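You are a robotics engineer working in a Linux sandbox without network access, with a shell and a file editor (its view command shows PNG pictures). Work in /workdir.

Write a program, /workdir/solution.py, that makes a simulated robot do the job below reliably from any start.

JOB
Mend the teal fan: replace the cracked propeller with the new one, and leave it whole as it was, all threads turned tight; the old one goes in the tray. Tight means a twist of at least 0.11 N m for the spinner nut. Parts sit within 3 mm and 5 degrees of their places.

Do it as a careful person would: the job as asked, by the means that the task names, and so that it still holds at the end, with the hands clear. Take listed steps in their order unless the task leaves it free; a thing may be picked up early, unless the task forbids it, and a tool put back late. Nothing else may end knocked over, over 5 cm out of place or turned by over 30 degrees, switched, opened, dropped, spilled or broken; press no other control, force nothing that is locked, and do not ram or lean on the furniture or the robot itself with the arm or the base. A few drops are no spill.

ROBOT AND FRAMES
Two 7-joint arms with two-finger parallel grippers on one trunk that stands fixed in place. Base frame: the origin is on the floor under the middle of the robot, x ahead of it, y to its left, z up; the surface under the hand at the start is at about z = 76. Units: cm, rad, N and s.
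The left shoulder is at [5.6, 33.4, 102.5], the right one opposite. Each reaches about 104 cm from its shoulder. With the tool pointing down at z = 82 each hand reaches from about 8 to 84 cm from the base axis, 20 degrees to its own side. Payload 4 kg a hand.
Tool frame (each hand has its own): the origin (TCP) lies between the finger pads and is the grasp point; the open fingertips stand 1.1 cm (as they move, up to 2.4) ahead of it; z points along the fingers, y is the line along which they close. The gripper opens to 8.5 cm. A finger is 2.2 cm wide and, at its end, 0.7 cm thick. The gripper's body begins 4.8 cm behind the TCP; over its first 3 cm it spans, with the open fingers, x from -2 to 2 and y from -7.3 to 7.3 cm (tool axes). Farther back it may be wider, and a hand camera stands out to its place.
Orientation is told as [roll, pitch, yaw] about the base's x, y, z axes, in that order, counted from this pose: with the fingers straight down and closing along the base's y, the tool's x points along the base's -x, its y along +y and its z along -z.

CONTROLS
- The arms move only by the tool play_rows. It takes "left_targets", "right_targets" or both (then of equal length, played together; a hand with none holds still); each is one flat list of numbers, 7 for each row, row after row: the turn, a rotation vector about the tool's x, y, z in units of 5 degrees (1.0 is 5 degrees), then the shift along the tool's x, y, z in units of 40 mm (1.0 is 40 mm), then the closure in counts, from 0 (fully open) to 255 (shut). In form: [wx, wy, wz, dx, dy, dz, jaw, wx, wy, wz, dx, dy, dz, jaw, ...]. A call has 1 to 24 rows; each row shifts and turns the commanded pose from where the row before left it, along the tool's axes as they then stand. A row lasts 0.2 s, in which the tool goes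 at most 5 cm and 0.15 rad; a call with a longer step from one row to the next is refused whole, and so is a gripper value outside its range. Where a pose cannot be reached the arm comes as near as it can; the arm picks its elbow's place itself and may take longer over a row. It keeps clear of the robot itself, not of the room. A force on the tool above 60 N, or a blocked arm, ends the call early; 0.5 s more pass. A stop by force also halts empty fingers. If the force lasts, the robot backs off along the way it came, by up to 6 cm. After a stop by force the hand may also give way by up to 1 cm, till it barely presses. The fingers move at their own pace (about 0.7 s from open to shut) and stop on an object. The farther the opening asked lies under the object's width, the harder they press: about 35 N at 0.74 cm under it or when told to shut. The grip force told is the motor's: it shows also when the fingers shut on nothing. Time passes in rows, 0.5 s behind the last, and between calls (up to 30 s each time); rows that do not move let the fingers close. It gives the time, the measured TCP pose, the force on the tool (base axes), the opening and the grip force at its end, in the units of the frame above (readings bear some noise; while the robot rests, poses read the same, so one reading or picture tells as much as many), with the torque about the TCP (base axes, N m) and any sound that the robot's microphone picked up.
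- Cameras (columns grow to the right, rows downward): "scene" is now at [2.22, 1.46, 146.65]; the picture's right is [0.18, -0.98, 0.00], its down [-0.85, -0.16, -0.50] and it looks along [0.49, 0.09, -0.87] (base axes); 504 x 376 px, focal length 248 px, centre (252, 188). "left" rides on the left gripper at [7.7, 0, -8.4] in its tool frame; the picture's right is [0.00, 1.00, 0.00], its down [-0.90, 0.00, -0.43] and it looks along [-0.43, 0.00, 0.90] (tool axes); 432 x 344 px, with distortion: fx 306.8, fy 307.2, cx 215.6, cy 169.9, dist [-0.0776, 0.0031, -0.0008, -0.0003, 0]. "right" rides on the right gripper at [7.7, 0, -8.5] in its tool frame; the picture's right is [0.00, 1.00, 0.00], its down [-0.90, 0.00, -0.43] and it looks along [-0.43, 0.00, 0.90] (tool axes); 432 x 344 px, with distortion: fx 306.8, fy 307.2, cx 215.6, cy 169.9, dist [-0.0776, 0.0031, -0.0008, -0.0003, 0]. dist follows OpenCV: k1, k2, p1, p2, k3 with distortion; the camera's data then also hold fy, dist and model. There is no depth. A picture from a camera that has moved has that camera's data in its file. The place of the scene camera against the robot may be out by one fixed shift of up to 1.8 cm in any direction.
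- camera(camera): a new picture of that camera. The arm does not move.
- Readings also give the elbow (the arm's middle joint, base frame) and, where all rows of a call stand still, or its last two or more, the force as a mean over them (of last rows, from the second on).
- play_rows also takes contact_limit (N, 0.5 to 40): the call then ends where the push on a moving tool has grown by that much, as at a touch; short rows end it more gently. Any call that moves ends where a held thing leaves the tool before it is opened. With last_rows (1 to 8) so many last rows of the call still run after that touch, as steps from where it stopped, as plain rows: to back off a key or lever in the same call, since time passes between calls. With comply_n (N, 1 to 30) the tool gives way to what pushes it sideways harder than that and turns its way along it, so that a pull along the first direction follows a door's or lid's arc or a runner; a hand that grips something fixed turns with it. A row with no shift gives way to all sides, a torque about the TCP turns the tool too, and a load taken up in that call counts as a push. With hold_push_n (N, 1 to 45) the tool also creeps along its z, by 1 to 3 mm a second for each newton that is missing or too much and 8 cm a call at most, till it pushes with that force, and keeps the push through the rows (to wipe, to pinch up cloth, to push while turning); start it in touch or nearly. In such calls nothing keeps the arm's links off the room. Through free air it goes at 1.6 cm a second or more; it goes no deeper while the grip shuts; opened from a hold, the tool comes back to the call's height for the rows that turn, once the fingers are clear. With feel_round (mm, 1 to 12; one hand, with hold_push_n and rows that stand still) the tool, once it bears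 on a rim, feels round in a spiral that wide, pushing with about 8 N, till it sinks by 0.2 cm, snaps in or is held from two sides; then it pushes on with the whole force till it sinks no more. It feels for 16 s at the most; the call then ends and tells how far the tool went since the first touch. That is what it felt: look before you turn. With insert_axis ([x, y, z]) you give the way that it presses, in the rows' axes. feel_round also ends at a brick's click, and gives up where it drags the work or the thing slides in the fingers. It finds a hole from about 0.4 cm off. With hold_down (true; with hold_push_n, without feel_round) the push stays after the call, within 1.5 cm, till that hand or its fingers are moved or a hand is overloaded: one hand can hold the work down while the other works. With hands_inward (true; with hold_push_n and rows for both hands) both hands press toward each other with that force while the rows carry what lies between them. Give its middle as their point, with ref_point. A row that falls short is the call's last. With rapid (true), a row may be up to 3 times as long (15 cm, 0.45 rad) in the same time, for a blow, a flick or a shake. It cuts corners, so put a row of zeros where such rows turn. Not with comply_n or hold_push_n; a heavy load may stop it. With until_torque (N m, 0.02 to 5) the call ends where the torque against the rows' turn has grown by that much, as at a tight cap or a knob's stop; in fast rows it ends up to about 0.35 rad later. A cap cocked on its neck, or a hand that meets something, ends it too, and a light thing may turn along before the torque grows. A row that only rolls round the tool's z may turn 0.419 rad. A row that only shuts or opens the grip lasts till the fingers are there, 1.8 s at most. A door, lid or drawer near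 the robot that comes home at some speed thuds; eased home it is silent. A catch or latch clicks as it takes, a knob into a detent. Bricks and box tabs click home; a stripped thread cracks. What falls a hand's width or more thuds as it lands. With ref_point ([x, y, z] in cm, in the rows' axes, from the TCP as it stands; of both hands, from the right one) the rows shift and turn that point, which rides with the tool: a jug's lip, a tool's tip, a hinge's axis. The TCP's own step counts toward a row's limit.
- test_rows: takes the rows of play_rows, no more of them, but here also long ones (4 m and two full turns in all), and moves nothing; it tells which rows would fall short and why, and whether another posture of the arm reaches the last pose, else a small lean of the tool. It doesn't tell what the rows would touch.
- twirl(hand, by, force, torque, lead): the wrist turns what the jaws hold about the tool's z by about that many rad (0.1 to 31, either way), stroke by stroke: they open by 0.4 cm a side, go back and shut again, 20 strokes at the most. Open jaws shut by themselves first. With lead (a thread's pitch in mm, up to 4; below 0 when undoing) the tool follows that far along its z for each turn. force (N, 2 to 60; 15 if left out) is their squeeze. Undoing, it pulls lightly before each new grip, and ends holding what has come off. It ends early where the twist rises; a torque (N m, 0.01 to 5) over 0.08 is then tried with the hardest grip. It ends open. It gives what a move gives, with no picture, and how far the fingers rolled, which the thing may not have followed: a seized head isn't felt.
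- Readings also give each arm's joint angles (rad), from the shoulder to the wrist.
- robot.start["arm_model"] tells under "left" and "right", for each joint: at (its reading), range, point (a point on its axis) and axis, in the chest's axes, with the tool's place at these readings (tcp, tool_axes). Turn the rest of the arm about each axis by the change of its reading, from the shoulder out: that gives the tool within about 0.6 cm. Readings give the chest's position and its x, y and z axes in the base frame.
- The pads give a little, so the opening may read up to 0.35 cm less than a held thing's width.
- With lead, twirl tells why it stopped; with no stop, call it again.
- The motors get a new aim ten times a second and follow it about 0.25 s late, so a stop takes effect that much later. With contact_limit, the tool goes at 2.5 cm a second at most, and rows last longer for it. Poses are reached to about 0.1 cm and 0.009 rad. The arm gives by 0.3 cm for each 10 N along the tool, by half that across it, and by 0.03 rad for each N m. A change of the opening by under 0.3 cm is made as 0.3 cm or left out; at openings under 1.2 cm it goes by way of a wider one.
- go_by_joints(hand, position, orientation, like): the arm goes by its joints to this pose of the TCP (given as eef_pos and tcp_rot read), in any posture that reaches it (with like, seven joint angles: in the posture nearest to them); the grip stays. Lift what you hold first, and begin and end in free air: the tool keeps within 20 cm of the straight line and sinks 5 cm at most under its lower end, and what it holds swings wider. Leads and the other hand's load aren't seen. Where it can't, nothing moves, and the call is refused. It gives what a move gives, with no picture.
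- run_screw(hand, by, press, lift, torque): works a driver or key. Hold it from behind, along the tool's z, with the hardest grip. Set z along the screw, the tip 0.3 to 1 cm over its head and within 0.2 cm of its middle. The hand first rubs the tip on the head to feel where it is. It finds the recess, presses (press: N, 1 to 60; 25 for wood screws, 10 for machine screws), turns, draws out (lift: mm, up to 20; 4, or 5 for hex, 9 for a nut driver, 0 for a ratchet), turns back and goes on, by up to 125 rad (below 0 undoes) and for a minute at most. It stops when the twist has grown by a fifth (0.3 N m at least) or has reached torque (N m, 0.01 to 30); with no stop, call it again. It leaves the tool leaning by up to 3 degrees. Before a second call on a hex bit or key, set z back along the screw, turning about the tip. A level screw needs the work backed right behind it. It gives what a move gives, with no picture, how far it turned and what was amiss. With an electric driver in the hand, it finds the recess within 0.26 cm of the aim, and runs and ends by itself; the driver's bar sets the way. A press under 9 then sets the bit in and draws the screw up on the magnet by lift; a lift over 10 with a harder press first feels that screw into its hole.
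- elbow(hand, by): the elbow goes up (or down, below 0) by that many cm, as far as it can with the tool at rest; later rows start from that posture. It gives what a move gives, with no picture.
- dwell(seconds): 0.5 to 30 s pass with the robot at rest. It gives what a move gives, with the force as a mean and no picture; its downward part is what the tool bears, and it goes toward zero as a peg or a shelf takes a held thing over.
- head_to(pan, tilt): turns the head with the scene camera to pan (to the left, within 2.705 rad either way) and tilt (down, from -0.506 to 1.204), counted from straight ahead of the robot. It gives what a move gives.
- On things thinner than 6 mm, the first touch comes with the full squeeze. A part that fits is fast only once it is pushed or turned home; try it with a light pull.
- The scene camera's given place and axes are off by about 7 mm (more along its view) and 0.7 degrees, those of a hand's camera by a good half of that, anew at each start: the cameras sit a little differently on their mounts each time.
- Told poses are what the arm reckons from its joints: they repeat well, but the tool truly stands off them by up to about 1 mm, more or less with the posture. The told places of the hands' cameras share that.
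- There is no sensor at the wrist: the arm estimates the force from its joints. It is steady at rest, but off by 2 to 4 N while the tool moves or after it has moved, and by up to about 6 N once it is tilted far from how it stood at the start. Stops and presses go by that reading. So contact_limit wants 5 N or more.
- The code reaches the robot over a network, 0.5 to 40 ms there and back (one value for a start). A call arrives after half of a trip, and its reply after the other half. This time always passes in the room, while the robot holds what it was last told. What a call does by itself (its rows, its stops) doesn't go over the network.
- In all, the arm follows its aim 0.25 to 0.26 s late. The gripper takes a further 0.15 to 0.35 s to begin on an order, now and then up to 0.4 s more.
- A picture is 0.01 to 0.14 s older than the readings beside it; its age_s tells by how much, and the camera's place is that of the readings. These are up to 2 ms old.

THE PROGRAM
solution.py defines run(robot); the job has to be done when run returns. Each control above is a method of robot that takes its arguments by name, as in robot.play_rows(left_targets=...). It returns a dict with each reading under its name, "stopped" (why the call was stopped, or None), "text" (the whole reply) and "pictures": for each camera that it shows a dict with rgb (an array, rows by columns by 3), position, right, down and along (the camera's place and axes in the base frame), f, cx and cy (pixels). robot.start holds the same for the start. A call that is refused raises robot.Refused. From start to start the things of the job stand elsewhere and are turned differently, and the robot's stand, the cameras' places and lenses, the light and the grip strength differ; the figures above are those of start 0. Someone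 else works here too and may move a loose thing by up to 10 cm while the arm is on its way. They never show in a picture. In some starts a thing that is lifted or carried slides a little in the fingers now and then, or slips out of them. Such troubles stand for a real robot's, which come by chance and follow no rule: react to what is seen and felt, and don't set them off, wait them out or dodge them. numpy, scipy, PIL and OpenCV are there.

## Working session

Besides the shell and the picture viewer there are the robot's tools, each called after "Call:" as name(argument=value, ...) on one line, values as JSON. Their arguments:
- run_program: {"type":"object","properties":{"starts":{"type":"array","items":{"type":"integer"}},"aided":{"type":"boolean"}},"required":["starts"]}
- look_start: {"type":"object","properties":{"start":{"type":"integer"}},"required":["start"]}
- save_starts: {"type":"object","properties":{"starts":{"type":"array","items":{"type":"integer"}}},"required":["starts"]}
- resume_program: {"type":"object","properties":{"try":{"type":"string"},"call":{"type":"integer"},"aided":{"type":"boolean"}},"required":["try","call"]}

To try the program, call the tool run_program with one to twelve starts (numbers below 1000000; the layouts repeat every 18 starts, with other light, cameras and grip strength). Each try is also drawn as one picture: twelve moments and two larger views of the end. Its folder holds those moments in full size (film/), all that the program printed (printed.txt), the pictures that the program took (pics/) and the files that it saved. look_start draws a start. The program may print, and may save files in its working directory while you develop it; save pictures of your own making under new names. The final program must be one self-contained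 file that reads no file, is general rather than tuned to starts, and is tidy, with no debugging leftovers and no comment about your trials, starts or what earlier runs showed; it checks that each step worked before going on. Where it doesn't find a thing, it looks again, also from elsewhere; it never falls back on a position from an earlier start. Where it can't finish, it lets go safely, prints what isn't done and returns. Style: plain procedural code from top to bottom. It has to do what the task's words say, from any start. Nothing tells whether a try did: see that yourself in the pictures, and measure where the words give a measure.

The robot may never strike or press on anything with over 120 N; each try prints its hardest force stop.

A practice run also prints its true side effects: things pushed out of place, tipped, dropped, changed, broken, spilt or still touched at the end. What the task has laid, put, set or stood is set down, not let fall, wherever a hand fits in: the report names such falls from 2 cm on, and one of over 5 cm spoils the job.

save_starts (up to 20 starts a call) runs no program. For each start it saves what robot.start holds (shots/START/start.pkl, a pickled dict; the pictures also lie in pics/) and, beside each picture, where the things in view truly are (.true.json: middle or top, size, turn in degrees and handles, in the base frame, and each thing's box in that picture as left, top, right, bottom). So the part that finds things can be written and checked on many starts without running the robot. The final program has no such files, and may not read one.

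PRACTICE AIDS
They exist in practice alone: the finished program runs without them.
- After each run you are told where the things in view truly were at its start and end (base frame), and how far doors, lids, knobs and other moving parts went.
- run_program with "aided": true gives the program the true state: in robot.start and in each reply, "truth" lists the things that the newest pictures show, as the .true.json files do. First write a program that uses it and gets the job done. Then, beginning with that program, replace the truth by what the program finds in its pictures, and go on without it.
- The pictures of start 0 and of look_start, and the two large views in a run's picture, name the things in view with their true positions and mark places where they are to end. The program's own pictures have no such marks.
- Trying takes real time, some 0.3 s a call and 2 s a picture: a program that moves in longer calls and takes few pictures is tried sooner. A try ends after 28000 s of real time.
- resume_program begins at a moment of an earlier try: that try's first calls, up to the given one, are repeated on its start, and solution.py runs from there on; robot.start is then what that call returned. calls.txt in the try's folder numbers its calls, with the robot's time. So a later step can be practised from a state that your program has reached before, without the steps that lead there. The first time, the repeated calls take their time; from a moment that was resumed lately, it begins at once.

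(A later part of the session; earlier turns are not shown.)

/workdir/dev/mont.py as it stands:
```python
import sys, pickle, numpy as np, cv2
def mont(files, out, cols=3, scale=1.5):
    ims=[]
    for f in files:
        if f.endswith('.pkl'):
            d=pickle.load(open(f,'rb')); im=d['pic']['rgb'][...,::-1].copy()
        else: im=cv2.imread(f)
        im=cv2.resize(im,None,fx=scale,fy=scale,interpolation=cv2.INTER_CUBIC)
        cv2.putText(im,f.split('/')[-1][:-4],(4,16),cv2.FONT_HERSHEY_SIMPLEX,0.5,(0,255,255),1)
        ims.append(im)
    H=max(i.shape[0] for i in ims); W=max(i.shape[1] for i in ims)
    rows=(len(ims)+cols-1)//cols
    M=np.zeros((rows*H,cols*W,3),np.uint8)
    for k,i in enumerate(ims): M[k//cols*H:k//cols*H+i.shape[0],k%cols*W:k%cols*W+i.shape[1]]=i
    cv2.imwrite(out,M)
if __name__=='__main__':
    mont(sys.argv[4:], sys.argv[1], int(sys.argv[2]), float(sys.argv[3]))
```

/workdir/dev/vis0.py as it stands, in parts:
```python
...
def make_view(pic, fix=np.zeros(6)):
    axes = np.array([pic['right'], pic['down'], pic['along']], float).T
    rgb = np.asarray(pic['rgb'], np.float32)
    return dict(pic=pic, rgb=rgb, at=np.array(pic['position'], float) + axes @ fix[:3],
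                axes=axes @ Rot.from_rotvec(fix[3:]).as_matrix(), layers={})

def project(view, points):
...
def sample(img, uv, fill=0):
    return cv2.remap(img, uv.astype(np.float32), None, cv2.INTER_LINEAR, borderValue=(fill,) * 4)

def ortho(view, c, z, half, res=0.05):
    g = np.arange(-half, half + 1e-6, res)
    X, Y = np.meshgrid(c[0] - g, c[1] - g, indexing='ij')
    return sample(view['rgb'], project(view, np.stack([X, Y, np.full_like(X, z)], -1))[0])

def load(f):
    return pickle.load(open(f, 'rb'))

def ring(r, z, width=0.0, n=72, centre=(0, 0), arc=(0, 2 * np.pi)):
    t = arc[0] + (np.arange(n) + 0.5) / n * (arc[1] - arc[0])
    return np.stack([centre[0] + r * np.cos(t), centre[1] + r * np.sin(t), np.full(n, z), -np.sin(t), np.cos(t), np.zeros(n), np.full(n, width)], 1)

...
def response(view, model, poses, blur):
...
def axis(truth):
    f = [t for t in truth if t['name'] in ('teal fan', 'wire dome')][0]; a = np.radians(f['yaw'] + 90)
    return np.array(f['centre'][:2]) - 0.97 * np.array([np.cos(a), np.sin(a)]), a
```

View /workdir/v/a.png

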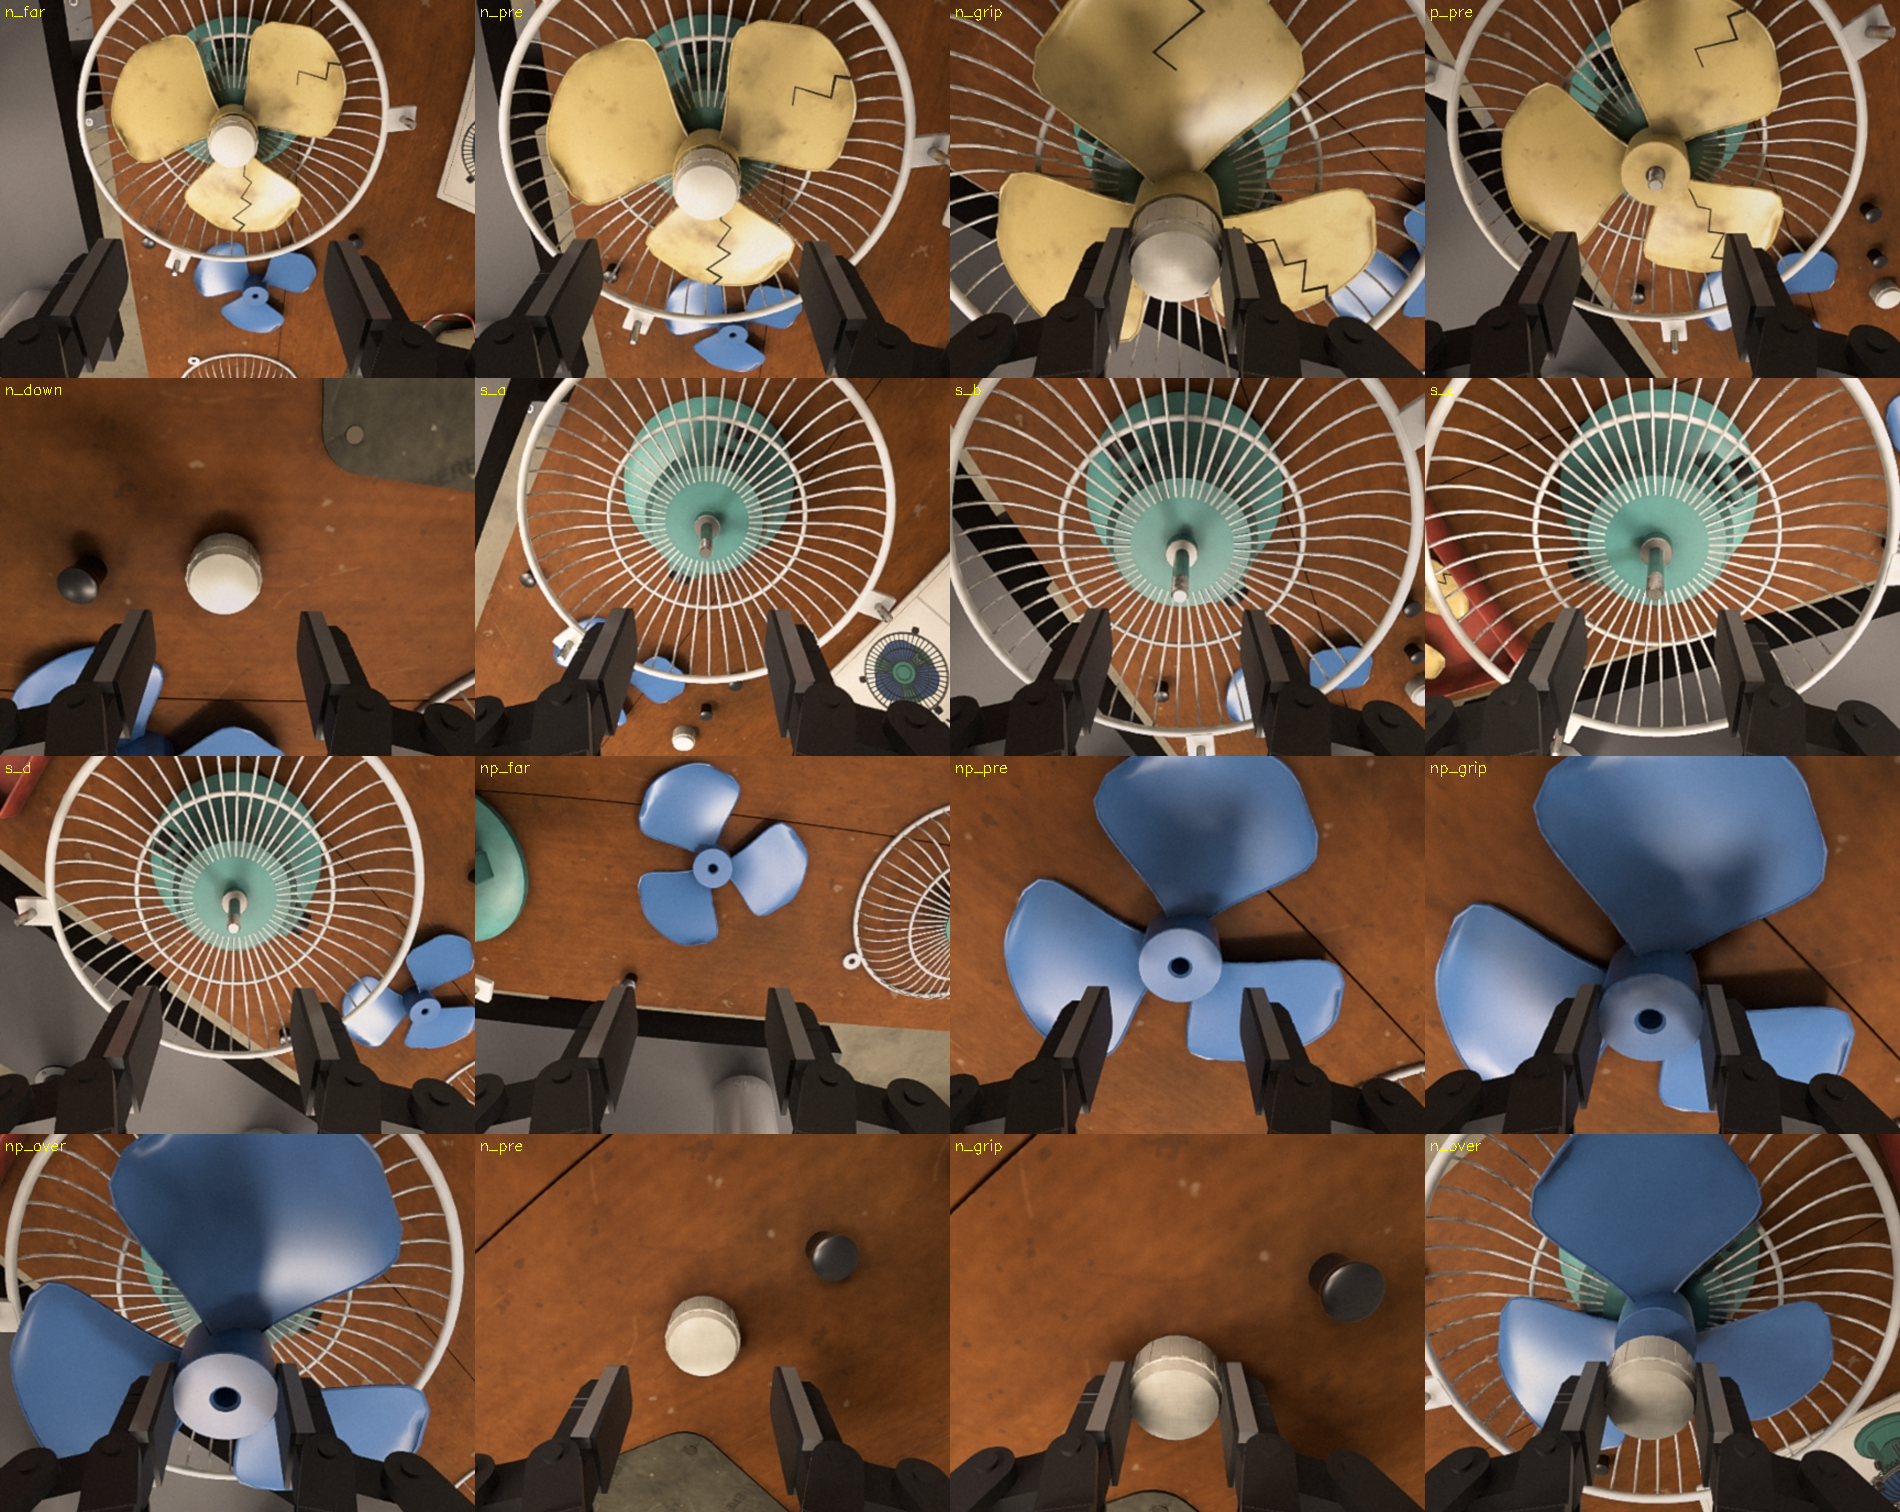

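```bash
cd /workdir/dev && cat > zoom.py <<'EOF'
from vis0 import *
def crop(f, c, half, k):
    im = load('../runs/' + f + '.pkl')['pic']['rgb'][..., ::-1]
    im = cv2.copyMakeBorder(im, 100, 100, 100, 100, 0)[c[1] + 100 - half:c[1] + 100 + half, c[0] + 100 - half:c[0] + 100 + half]
    im = (255 * (im / 255.) ** 0.7).astype(np.uint8)
    return cv2.resize(im, (400, 400), interpolation=cv2.INTER_CUBIC)
ims = [crop('016_start0/k0_pre', (206, 160), 35, 0), crop('016_start0/k0_pre0', (206, 160), 35, 0), crop('016_start0/k0_grip', (205, 230), 50, 0), crop('016_start0/k0_over', (205, 215), 65, 0),
       crop('016_start0/k0_done', (205, 195), 45, 0), crop('016_start0/k0_post', (206, 185), 45, 0), crop('016_start0/k0_postb', (206, 185), 45, 0), crop('016_start0/k1_done', (205, 195), 45, 0),
       crop('011_start0/n_pre', (207, 184), 50, 0), crop('011_start0/n_grip', (205, 230), 65, 0), crop('011_start0/np_pre', (209, 184), 55, 0), crop('011_start0/np_grip', (205, 230), 65, 0)]
cv2.imwrite('../v/a.png', np.vstack([np.hstack(ims[i:i + 4]) for i in (0, 4, 8)]))
EOF
python3 zoom.py; ls ../runs/002_start0 ../runs/003_start0
```

```text
../runs/002_start0:
calls.txt
card0.pkl
card1.pkl
card2.pkl
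card3.pkl
clip_a.pkl
clip_b.pkl
clip_c.pkl
clip_d.pkl
fan_obl.pkl
fan_top.pkl
film
film.png
pics
printed.txt
prop_obl.pkl
prop_top.pkl
solution.py

../runs/003_start0:
c0_at.pkl
c0_down.pkl
c0_grip.pkl
c0_pre.pkl
c0_up.pkl
c1_at.pkl
c1_down.pkl
c1_grip.pkl
c1_pre.pkl
c1_up.pkl
c2_at.pkl
c2_down.pkl
c2_grip.pkl
c2_pre.pkl
c2_up.pkl
calls.txt
dome_pre.pkl
film
film.png
jaw120.pkl
jaw160.pkl
jaw200.pkl
jaw230.pkl
jaw255.pkl
jaw40.pkl
jaw80.pkl
pics
printed.txt
solution.py
```

View /workdir/v/a.png

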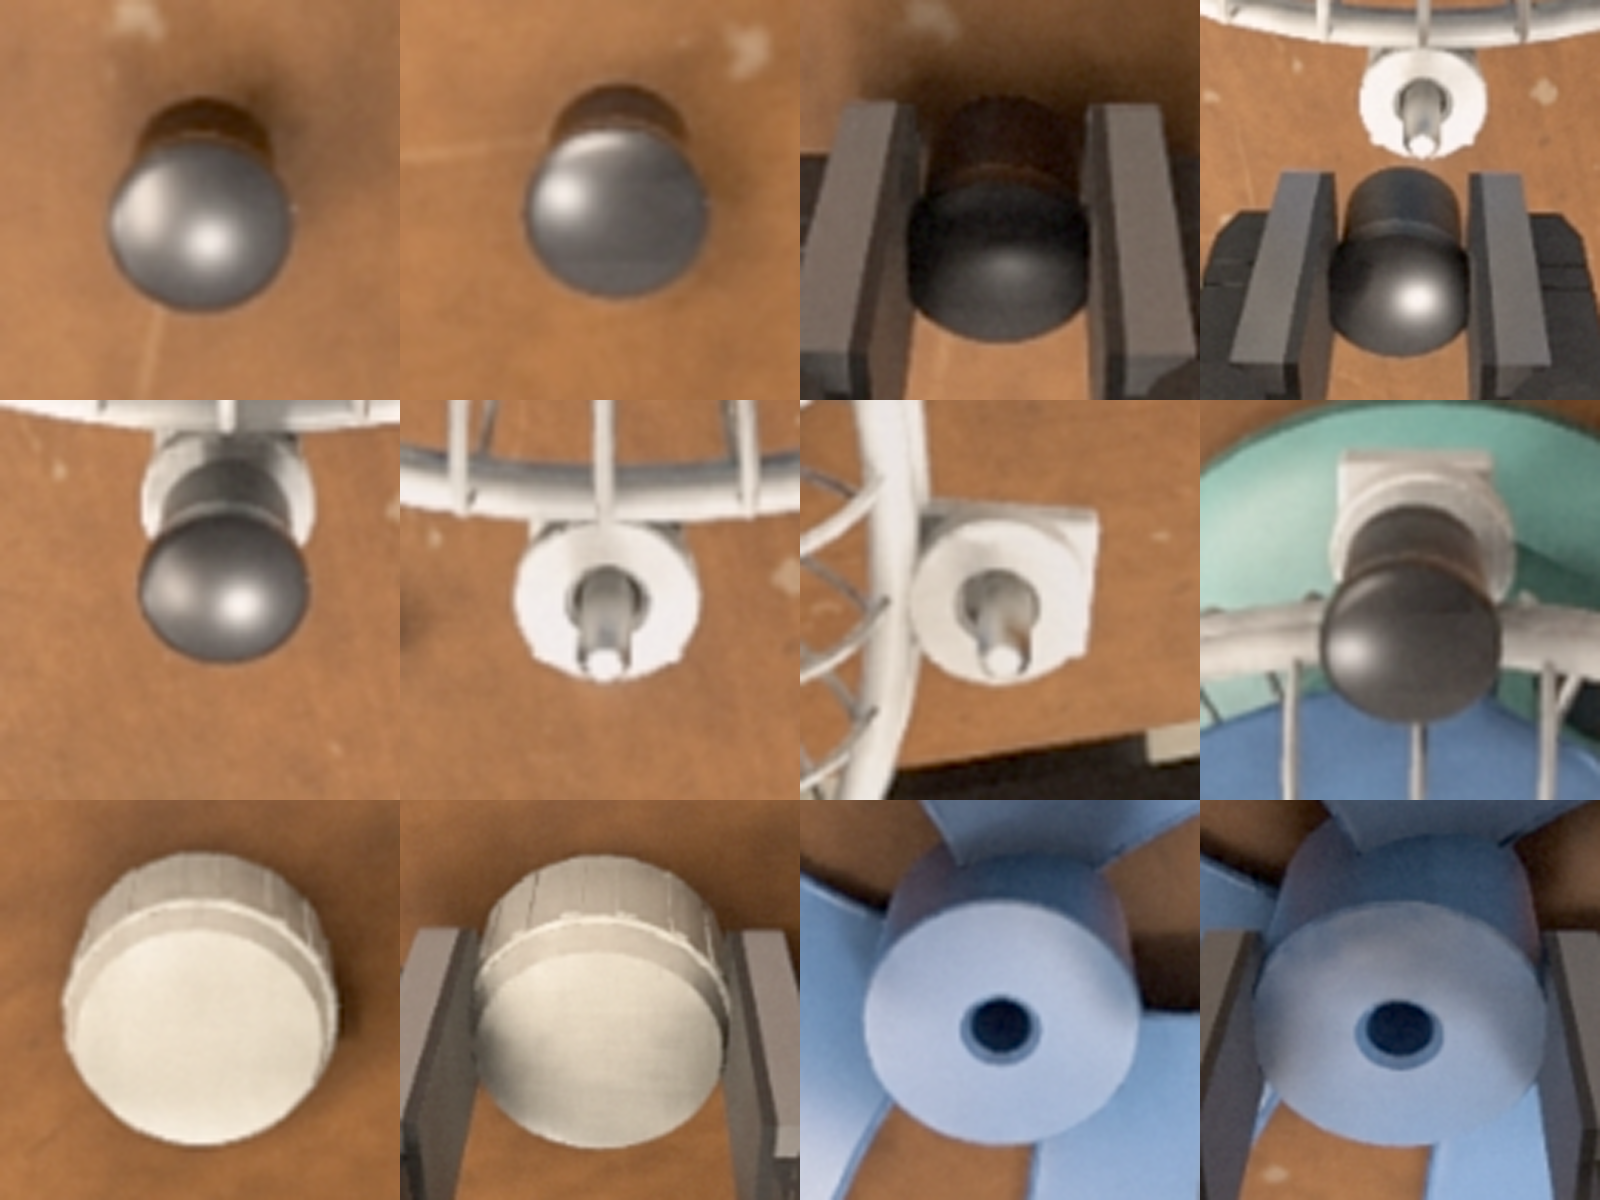

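```bash
cd /workdir/dev && cat > g3.py <<'EOF'
from vis0 import *
fix = np.load('fix0b.npy')
def V(*fs): return [make_view(load('../runs/' + f + '.pkl')['pic'], fix) for f in fs]
def tune(name, views, build, init, spread, blurs=(1.5, 1.0, 0.7), count=160, rounds=4):
    rng = np.random.default_rng(0)
    mean, cov = np.array(init, float), np.diag(np.square(spread, dtype=float))
    Z = np.zeros((1, 6))
    sc = lambda p, blur: np.mean([response(v, build(p, v), Z, blur).mean() for v in views])
    for blur in blurs:
        for i in range(rounds):
            ps = rng.multivariate_normal(mean, cov, count, method='eigh')
            s = np.array([sc(p, blur) for p in ps]); b = ps[np.argsort(-s)[:count // 8]]
            mean, cov = b.mean(0), 1.4 * np.cov(b.T)
    print(name, np.round(mean, 3), round(sc(mean, blurs[-1]), 2)); return mean
def facing(v, c, half):
    t = np.arctan2(v['at'][1] - c[1], v['at'][0] - c[0]); return (t - half, t + half)
if __name__ == '__main__':
    vs = V(*[f'016_start0/k0_pre{s}' for s in ('', '0', '1', '2')])
    p = tune('clip top', vs, lambda p, v: ring(p[2], p[3], 0, 36, p[:2]), [27.1, -16, 0.95, 77.7], [.1, .1, .03, .15])
    tune('clip foot', vs, lambda q, v: ring(q[0], q[1], 0, 16, p[:2], facing(v, p, 1.2)), [0.75, 76], [.05, .1])
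    vs = V('016_start0/k0_post', '016_start0/k0_postb', '016_start0/k0_postc')
    p = tune('eyelet', vs, lambda p, v: ring(p[2], p[3], 0, 36, p[:2]), [35.8, -8.35, 1.1, 92.3], [.1, .1, .03, .15])
    tune('hole', vs, lambda q, v: ring(q[0], q[1], 0, 16, p[:2], facing(v, p, 2.0)), [0.47, 92.3], [.03, .05])
    tune('post top', vs, lambda p, v: ring(p[2], p[3], 0, 16, p[:2]), [35.8, -8.35, 0.19, 93.6], [.05, .05, .02, .07], blurs=(0.7, 0.7))
    vs = V('011_start0/s_a', '011_start0/s_b', '011_start0/s_c', '011_start0/s_d')
    c, a = axis(load('../runs/011_start0/s_a.pkl')['truth']); print(c, np.degrees(a))
    p = tune('rim', vs, lambda p, v: ring(p[2], p[3], 0.5, 72, p[:2]), [*c, 11.42, 91.4], [.1, .1, .05, .15])
    tune('low ring', vs, lambda p, v: ring(p[2], p[3], 0.3, 72, p[:2]), [*c, 7, 86.3], [.1, .1, .1, .5])
    tune('collar', vs, lambda p, v: ring(p[2], p[3], 0, 24, p[:2]), [*c, 0.85, 89.2], [.1, .1, .05, .1])
    vs = V('011_start0/np_far', '011_start0/np_pre', '011_start0/np_grip')
    p = tune('hub', vs, lambda p, v: ring(p[2], p[3], 0, 36, p[:2]), [42.05, -24.4, 1.87, 79], [.1, .1, .03, .1])
    tune('bore', vs, lambda q, v: ring(q[0], q[1], 0, 16, p[:2]), [0.42, 78.9], [.03, .1])
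    tune('chamfer', vs, lambda q, v: ring(q[0], q[1], 0, 16, p[:2]), [0.55, 79], [.02, .03], blurs=(0.7, 0.7))
    d = load('../runs/011_start0/n_pre.pkl'); n = [t for t in d['truth'] if t['name'] == 'spinner nut'][0]['centre']; print(n)
    vs = V('011_start0/n_pre', '011_start0/n_grip', '009_start0/n_down')
    p = tune('nut top', vs, lambda p, v: ring(p[2], p[3], 0, 36, p[:2]), [*n[:2], 1.52, 78.3], [.1, .1, .03, .05])
    tune('nut foot', vs, lambda q, v: ring(q[0], q[1], 0, 16, p[:2], facing(v, p, 1.2)), [1.68, 76], [.03, .05])
    tune('nut step', vs, lambda q, v: ring(q[0], q[1], 0, 16, p[:2], facing(v, p, 1.2)), [1.68, 77.5], [.03, .15])
    vs = V('012_start0/d_far', '012_start0/d_pre', '014_start0/d_pre', '014_start0/d_grip')
    p = tune('ring table', vs, lambda p, v: ring(p[2], p[3], 0.3, 72, p[:2]), [40, -52, 7, 79.8], [.2, .2, .03, .2])
    tune('rim table', vs, lambda q, v: ring(q[0], q[1], 0.45, 72, p[:2]), [11.45, 76.3], [.05, .2])
    tune('knob top', vs, lambda q, v: ring(q[0], q[1], 0, 36, p[:2]), [1.95, 81.7], [.05, .1])
    tune('disc', vs, lambda q, v: ring(q[0], q[1], 0, 36, p[:2], facing(v, p, 1.8)), [3.25, 79.8], [.05, .1])
EOF
time python3 g3.py
```

```text
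clip top [ 27.199 -16.078   0.926  77.693] 0.69
clip foot [ 0.762 75.838] 0.77
eyelet [35.983 -8.394  1.074 92.222] 0.59
hole [ 0.448 92.144] 0.65
post top [35.777 -8.389  0.148 93.486] 0.65
[38.84782163  3.81491527] 11.0
rim [39.005  3.687 11.414 91.637] 0.52
low ring [38.845  3.696  7.092 87.758] 0.42
collar [39.053  3.697  0.877 88.962] 0.65
hub [ 42.117 -24.439   1.894  78.8  ] 0.73
bore [ 0.399 78.703] 0.9
chamfer [ 0.52 78.91] 0.84
[56.2, -29.7, 77.1]
nut top [ 56.278 -29.674   1.533  78.014] 0.59
nut foot [ 1.61  75.741] 0.76
nut step [ 1.708 77.403] 0.64
ring table [ 40.184 -52.166   7.001  79.687] 0.83
rim table [11.439 76.424] 0.63
knob top [ 1.909 81.522] 0.6
disc [ 3.233 79.622] 0.67
real	0m38.069s
user	0m37.732s
sys	0m0.516s
```

```bash
cd /workdir/dev && cat > g4.py <<'EOF'
from vis0 import *
import g3
g3.fix = np.load('fix0.npy')
from g3 import V, tune, facing
def grid(im, half, res):
    im = np.ascontiguousarray(im.astype(np.uint8)[..., ::-1])
    for g in np.arange(-int(half), int(half) + 1):
        for h in np.arange(-int(half), int(half) + 1):
            cv2.circle(im, (int((half + g) / res), int((half + h) / res)), 1, (0, 0, 255), -1)
    return cv2.resize(im, (600, 600))
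ims = []
c = np.array([39.0, 3.69]); a = np.radians(11.3)
for f, k in (('011_start0/s_a', 0), ('011_start0/s_d', 2)):
    th = a + k * 2.0944
    ims.append(grid(ortho(V(f)[0], c + 12.7 * np.array([np.cos(th), np.sin(th)]), 92.0, 3, 0.01), 3, 0.01))
ims.append(grid(ortho(V('012_start0/f_far')[0], [39.06, 3.95], 92.0, 15, 0.05), 15, 0.05))
ims.append(grid(ortho(V('011_start0/np_far')[0], [42.117, -24.44], 77.2, 12, 0.04), 12, 0.04))
ims.append(grid(ortho(V('012_start0/d_far')[0], [40.184, -52.166], 76.6, 15, 0.05), 15, 0.05))
ims.append(grid(ortho(V('014_start0/d_pre')[0], [40.184, -52.166], 79.8, 9, 0.03), 9, 0.03))
cv2.imwrite('../v/a.png', np.vstack([np.hstack(ims[i:i + 3]) for i in (0, 3)]))
EOF
python3 g4.py
```

```text
(no output)
```

View /workdir/v/a.png

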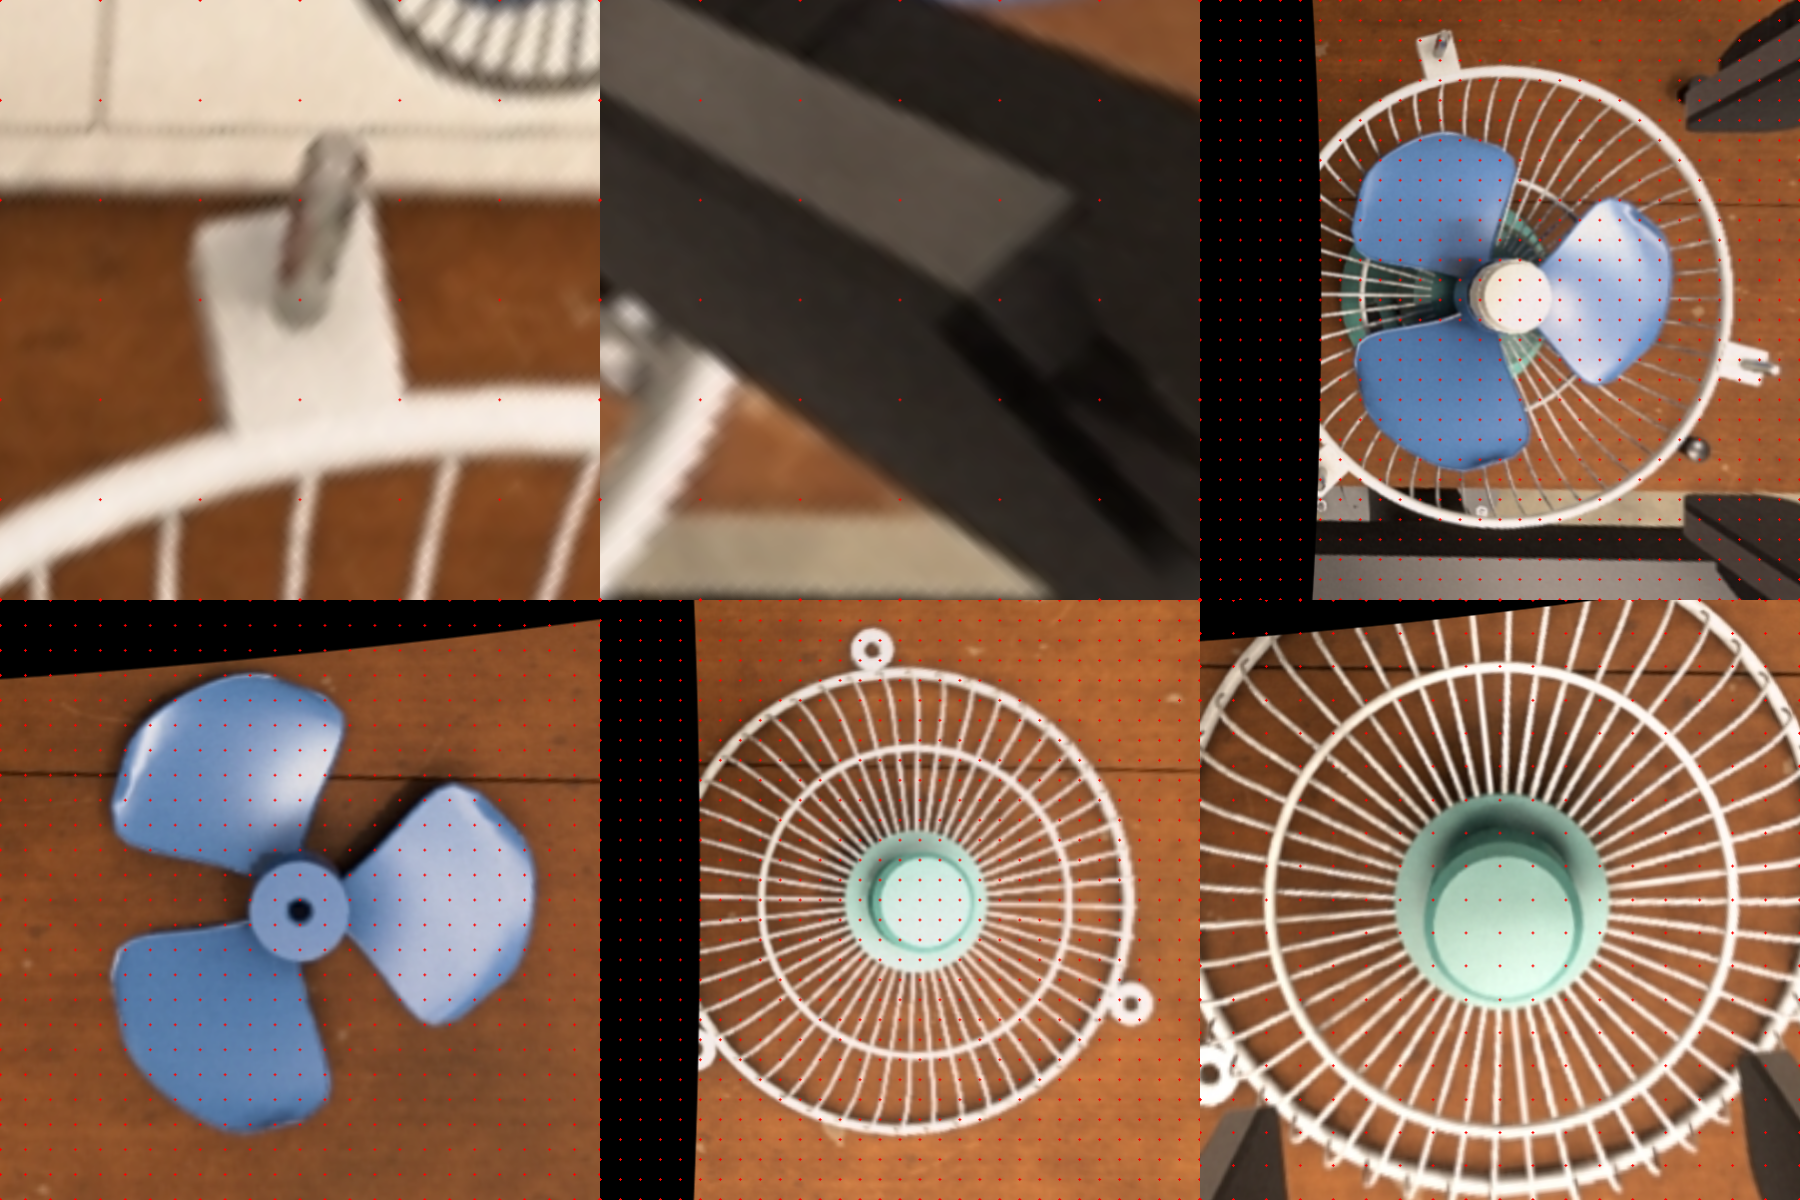

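```bash
cd /workdir/dev && cat > g5.py <<'EOF'
from vis0 import *
import g3
g3.fix = np.load('fix0.npy')
from g3 import V, tune, facing
def spin(model, a, c):
    R = Rot.from_euler('z', a).as_matrix(); m = model.copy(); m[:, :3] = m[:, :3] @ R.T + [*c, 0]; m[:, 3:6] = m[:, 3:6] @ R.T; return m
def line(p, q, n, w=0.0):
    p, q = np.array(p, float), np.array(q, float); t = (np.arange(n)[:, None] + .5) / n
    return np.c_[p + t * (q - p), np.tile((q - p) / np.linalg.norm(q - p), (n, 1)), np.full(n, w)]
def rep(m, n): return np.vstack([spin(m, 2 * np.pi * k / n, (0, 0)) for k in range(n)])
if __name__ == '__main__':
    v = V('014_start0/d_pre')[0]; t = np.arange(720) * np.pi / 360
    s = sample(v['rgb'], project(v, np.stack([40.184 + 5.5 * np.cos(t), -52.166 + 5.5 * np.sin(t), np.full(720, 79.85)], -1)[None])[0])[0].min(1)
    F = np.abs(np.fft.rfft(s)); F[:10] = 0; print('dome spokes', F.argmax())
    v = V('011_start0/s_a')[0]
    s = sample(v['rgb'], project(v, np.stack([39 + 10.5 * np.cos(t), 3.69 + 10.5 * np.sin(t), np.full(720, 89.5)], -1)[None])[0])[0].min(1)
    F = np.abs(np.fft.rfft(s)); F[:10] = 0; print('cage spokes', F.argmax())
    vs = V('012_start0/d_far', '012_start0/d_pre', '014_start0/d_pre', '014_start0/d_grip')
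    p = tune('ring table', vs, lambda p, v: ring(p[2], p[3], 0.3, 72, p[:2]), [40.18, -52.16, 7, 79.8], [.05, .05, .03, .1]); c = p[:2]
    e = tune('eyelets', vs[:3], lambda q, v: spin(rep(np.vstack([ring(q[3], q[2], 0, 16, (q[1], 0)), ring(0.45, q[2], 0, 8, (q[1], 0))]), 3), q[0], c), [0.12, 12.7, 76.6, 1.08], [.02, .05, .2, .02])
    for r0, r1, z in ((3.6, 5, 79.8), (5, 6.5, 79.8), (7.5, 8.5, 79.5), (8.5, 9.5, 79.2), (9.5, 10.4, 78.7)):
        tune(f'spoke {r0}', vs, lambda q, v: spin(rep(line((r0, 0, q[1]), (r1, 0, q[2]), 3, 0.15), 48), q[0], c), [e[0], z, z - 0.1], [.02, .2, .2], blurs=(1.0, 0.7))
    tune('rim table', vs, lambda q, v: ring(q[0], q[1], 0.45, 72, c), [11.45, 76.5], [.05, .2])
    vs = V('011_start0/s_a', '011_start0/s_b', '011_start0/s_c', '011_start0/s_d')
    p = tune('rim', vs, lambda p, v: ring(p[2], p[3], 0.5, 72, p[:2]), [39, 3.69, 11.42, 91.75], [.05, .05, .05, .1]); c = p[:2]
    def bracket(q): return rep(np.vstack([line((11.9, q[1], q[3]), (q[2], q[1], q[3]), 6), line((11.9, -q[1], q[3]), (q[2], -q[1], q[3]), 6), line((q[2], -q[1], q[3]), (q[2], q[1], q[3]), 6)]), 3)
    b = tune('bracket', vs, lambda q, v: spin(bracket(q), q[0], c), [0.195, 0.9, 13.65, 91.9], [.01, .03, .05, .1])
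    for r0, r1, z0, z1 in ((7.5, 8.8, 87.9, 88.2), (8.8, 10, 88.3, 89), (10, 10.8, 89, 90)):
        tune(f'cage spoke {r0}', vs, lambda q, v: spin(rep(line((r0, 0, q[1]), (r1, 0, q[2]), 3, 0.15), 48), q[0], c), [b[0], z0, z1], [.03, .3, .3], blurs=(1.0, 0.7))
EOF
time python3 g5.py; cd ..; python3 dev/mont.py v/a.png 4 1.1 runs/013_start{1,4,7,9,13,17}/tray.pkl runs/011_start0/{p_over,p_down2}.pkl runs/013_start{7,13,4,17}/sv1.pkl
```

```text
dome spokes 48
cage spokes 48
ring table [ 40.184 -52.166   7.     79.802] 0.83
eyelets [ 0.11  12.651 76.65   1.044] 0.55
spoke 3.6 [ 0.106 79.714 79.61 ] 0.84
spoke 5 [ 0.106 79.615 79.533] 0.86
spoke 7.5 [ 0.106 79.474 79.403] 0.83
spoke 8.5 [ 0.105 79.399 79.254] 0.69
spoke 9.5 [ 0.106 79.206 78.689] 0.5
rim table [11.438 76.541] 0.63
rim [38.993  3.635 11.473 91.689] 0.52
bracket [ 0.191  0.929 13.807 91.68 ] 0.33
cage spoke 7.5 [ 0.187 88.315 88.381] 0.74
cage spoke 8.8 [ 0.187 88.346 88.747] 0.65
cage spoke 10 [ 0.187 88.783 89.467] 0.53
real	1m33.979s
user	1m33.719s
sys	0m0.416s
```

View /workdir/v/a.png

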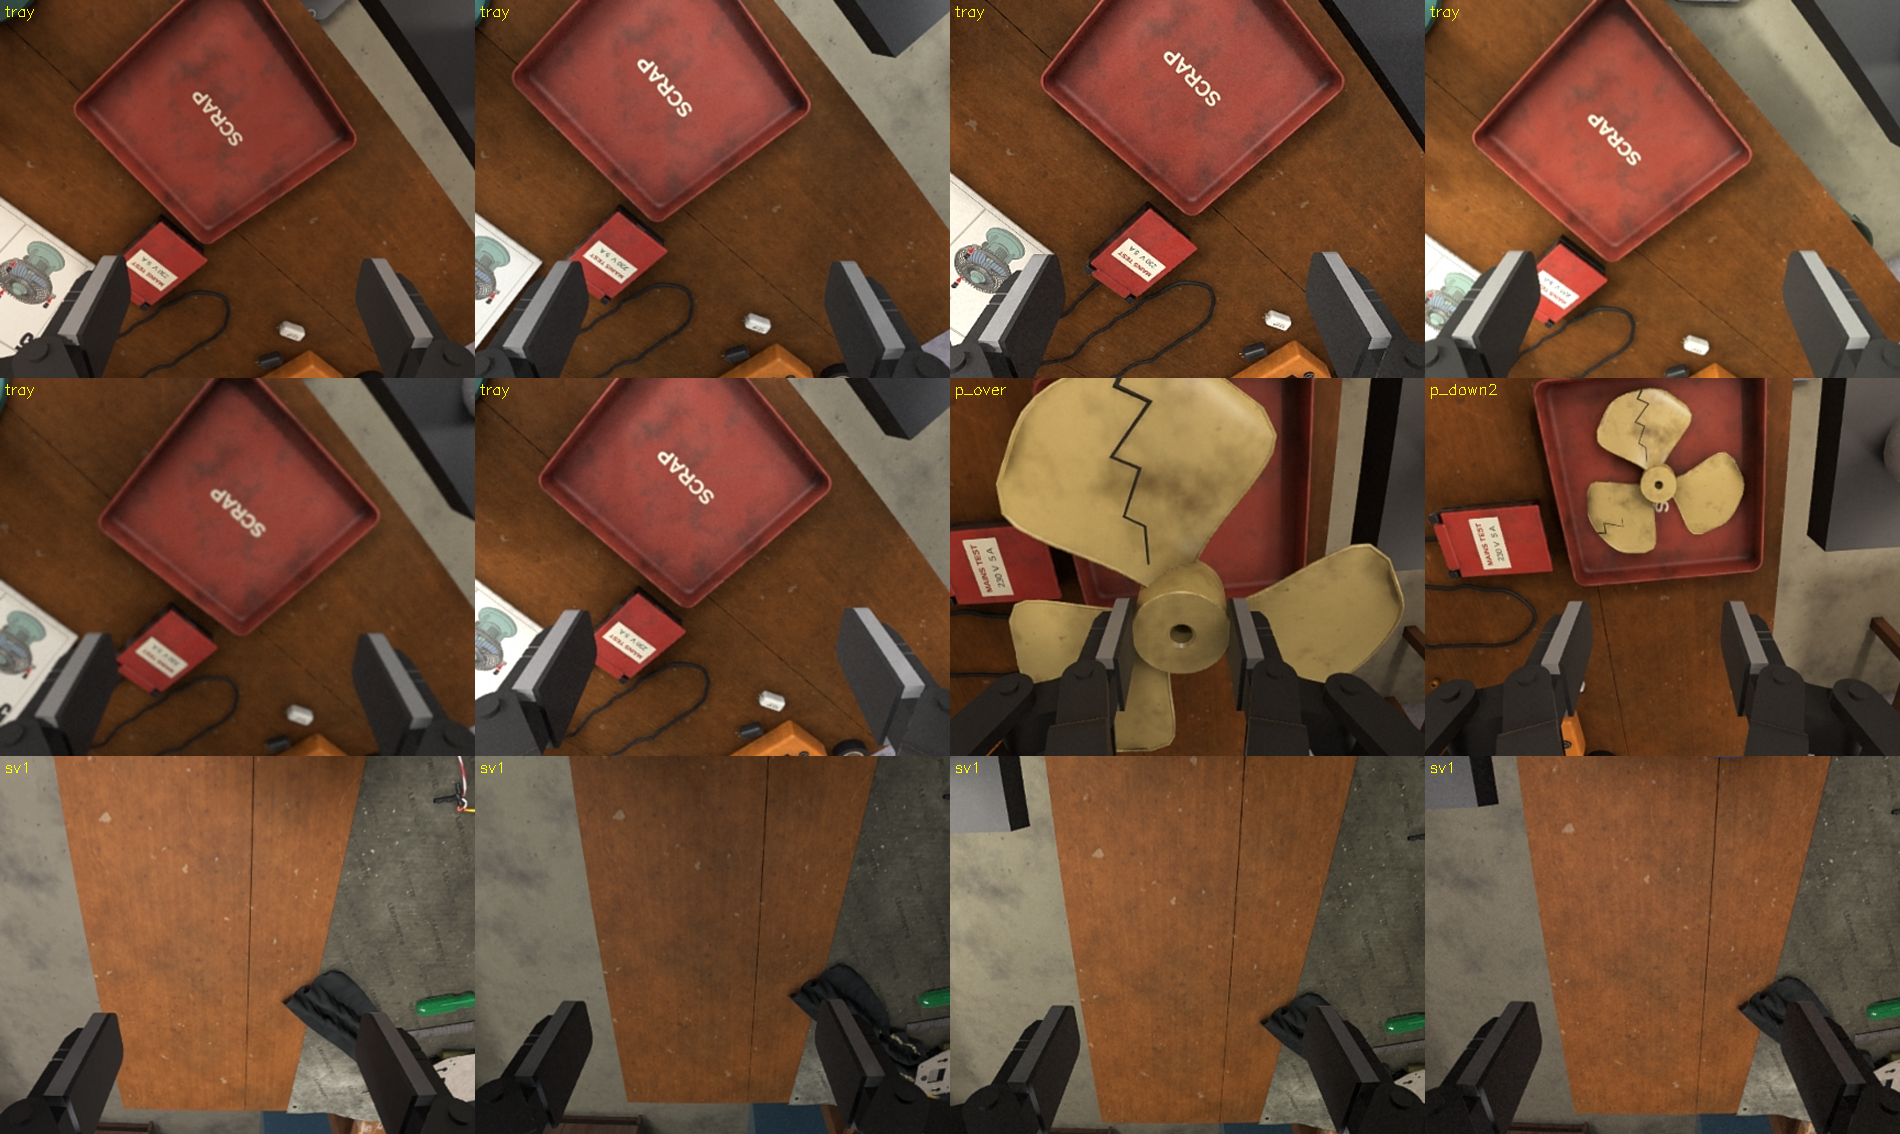

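```bash
cd /workdir && grep -E "twirl|TRUE (spinner|teal)" runs/008_start0/printed.txt runs/009_start0/printed.txt | cut -c1-290 | head -50; head -22 runs/012_start0/printed.txt | cut -c1-300
```

```text
runs/008_start0/printed.txt:twirl [38.87, 3.65, 95.16] [-0.004, -0.005, 1.234] F [0.4, 0.3, -0.3] M [-0.27, 0.06, 0.14] w 5.07 0.0 fingers rolled: -6.283 strokes: 3
runs/008_start0/printed.txt:   TRUE spinner nut [38.8, 3.7, 93.5] -50.0 0 [92.4, 94.7] 
runs/008_start0/printed.txt:twirl [38.88, 3.65, 95.36] [0.007, -0.005, 1.227] F [-0.4, -0.7, -0.5] M [-0.06, 0.0, 0.0] w 5.07 0.2 fingers rolled: -6.283 strokes: 3
runs/008_start0/printed.txt:   TRUE spinner nut [38.8, 3.7, 93.6] -51.0 0 [92.5, 94.8] 
runs/008_start0/printed.txt:twirl [38.9, 3.71, 95.47] [-0.003, -0.003, 1.22] F [-0.5, 1.1, 0.4] M [-0.33, -0.11, 0.16] w 5.07 0.1 fingers rolled: -6.283 strokes: 3
runs/008_start0/printed.txt:   TRUE spinner nut [38.8, 3.7, 93.8] -52.0 0 [92.6, 94.9] 
runs/008_start0/printed.txt:twirl [38.89, 3.64, 95.73] [0.005, -0.004, 1.211] F [-0.7, -0.4, -0.9] M [-0.07, 0.02, 0.03] w 5.07 0.1 fingers rolled: -6.283 strokes: 3
runs/008_start0/printed.txt:   TRUE spinner nut [38.8, 3.7, 93.9] -52.0 0 [92.7, 95.0] 
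runs/008_start0/printed.txt:twirl [38.9, 3.65, 95.89] [-0.005, 0.0, 1.203] F [0.4, 0.1, -0.9] M [-0.22, 0.13, 0.03] w 5.07 0.2 fingers rolled: -6.283 strokes: 3
runs/008_start0/printed.txt:   TRUE spinner nut [38.8, 3.7, 94.0] -53.0 0 [92.9, 95.2] 
runs/008_start0/printed.txt:twirl [38.9, 3.67, 96.56] [0.004, -0.002, 1.195] F [0.3, -0.3, -0.8] M [-0.09, 0.1, -0.08] w 3.39 35.0 fingers rolled: -6.283 strokes: 3 stopped: it has come off its thread and is still held
runs/008_start0/printed.txt:   TRUE spinner nut [38.8, 3.7, 94.6] -54.0 0 [93.4, 95.7] 
runs/008_start0/printed.txt:   TRUE spinner nut [38.9, 3.7, 95.6] -54.0 0 [94.5, 96.8] 
runs/008_start0/printed.txt:   TRUE spinner nut [38.9, 3.7, 98.7] -54.0 0 [97.5, 99.8] 
runs/009_start0/printed.txt:   TRUE teal fan [39.8, 4.0, 84.8] -79.0 0 [76.0, 93.6] 
runs/009_start0/printed.txt:   TRUE spinner nut [38.6, 3.9, 94.9] -58.0 1 [93.8, 96.1] 
runs/009_start0/printed.txt:   TRUE spinner nut [56.2, -29.7, 77.2] 135.0 1 [76.0, 78.4] 
runs/009_start0/printed.txt:   TRUE spinner nut [56.2, -29.7, 77.1] 135.0 0 [76.0, 78.3] 
OFFSET [0.15, 0]
move [39.08  3.8  95.5 ] [38.96, 3.84, 95.98] [-0.003, -0.002, -0.798] F [-3.0, -0.3, 1.4] M [-0.19, -0.02, 0.23] w 3.31 34.2 stopped in row 10 (right hand): the force on the tool changed by as much as was asked; the commanded pose now lies on the row's line, as far along as the tool got
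OFFSET [0.25, 0]
move [39.18  3.8  95.5 ] [39.24, 3.79, 96.64] [0.007, 0.002, -0.799] F [0.6, 0.1, 1.0] M [-0.16, 0.08, 0.23] w 3.31 33.9 stopped in row 8 (right hand): the force on the tool changed by as much as was asked; the commanded pose now lies on the row's line, as far along as the tool got
OFFSET [0, -0.2]
move [38.93  3.6  95.5 ] [38.94, 3.53, 96.64] [-0.005, 0.0, -0.8] F [1.3, 0.1, 0.8] M [-0.12, 0.21, 0.21] w 3.31 33.7 stopped in row 8 (right hand): the force on the tool changed by as much as was asked; the commanded pose now lies on the row's line, as far along as the tool got
OFFSET [-0.2, 0]
move [38.73  3.8  95.5 ] [38.74, 3.87, 96.64] [0.002, -0.005, -0.799] F [-0.3, 0.1, 0.1] M [-0.13, 0.01, 0.22] w 3.31 34.6 stopped in row 8 (right hand): the force on the tool changed by as much as was asked; the commanded pose now lies on the row's line, as far along as the tool got
OFFSET [0, 0]
move [38.93  3.8  95.5 ] [38.99, 3.75, 96.63] [-0.002, 0.007, -0.799] F [1.1, -1.3, 0.5] M [0.02, 0.22, 0.2] w 3.31 34.1 stopped in row 7 (right hand): the force on the tool changed by as much as was asked; the commanded pose now lies on the row's line, as far along as the tool got
   TRUE teal fan [40.4, 3.8, 84.8] -79.0 0 [76.0, 93.6] 
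   TRUE spinner nut [39.0, 3.8, 94.8] 122.0 1 [93.6, 95.9] 
first [39.0, 3.8, 96.63] [0.002, -0.007, 1.885] F [0.2, -0.3, 3.3] M [-0.15, 0.11, 0.05] w 3.31 33.9
move [39.    3.8  97.23] [38.96, 3.78, 97.0] [-0.002, 0.005, 1.885] F [0.3, 0.1, -0.3] M [-0.13, 0.12, 0.0] w 3.31 34.1
   TRUE teal fan [40.4, 3.8, 84.8] -79.0 0 [76.0, 93.6] 
   TRUE spinner nut [38.9, 3.9, 95.1] -84.0 1 [93.9, 96.3] 
grip 118 [38.96, 3.78, 96.99] [-0.002, 0.005, 1.885] F [0.3, 0.2, 0.0] M [-0.11, 0.11, -0.01] w 4.6 0.0
turn [39.42, 3.46, 95.99] [-0.011, 0.012, 1.77] F [5.8, -3.4, 1.1] M [-0.17, -0.16, 0.2] w 3.39 35.0
     [0.853, 0.508, 0.028, 1.464, 0.002, 1.169, -2.203] 482.3
grip 118 [39.43, 3.45, 95.99] [-0.01, 0.012, 1.768] F [-0.2, -0.2, 0.1] M [-0.09, 0.02, 0.23] w 4.56 0.0
   TRUE teal fan [40.3, 3.8, 84.8] -79.0 0 [76.0, 93.6] 
   TRUE spinner nut [39.6, 2.9, 94.1] 54.0 40 [91.7, 96.5] 
```

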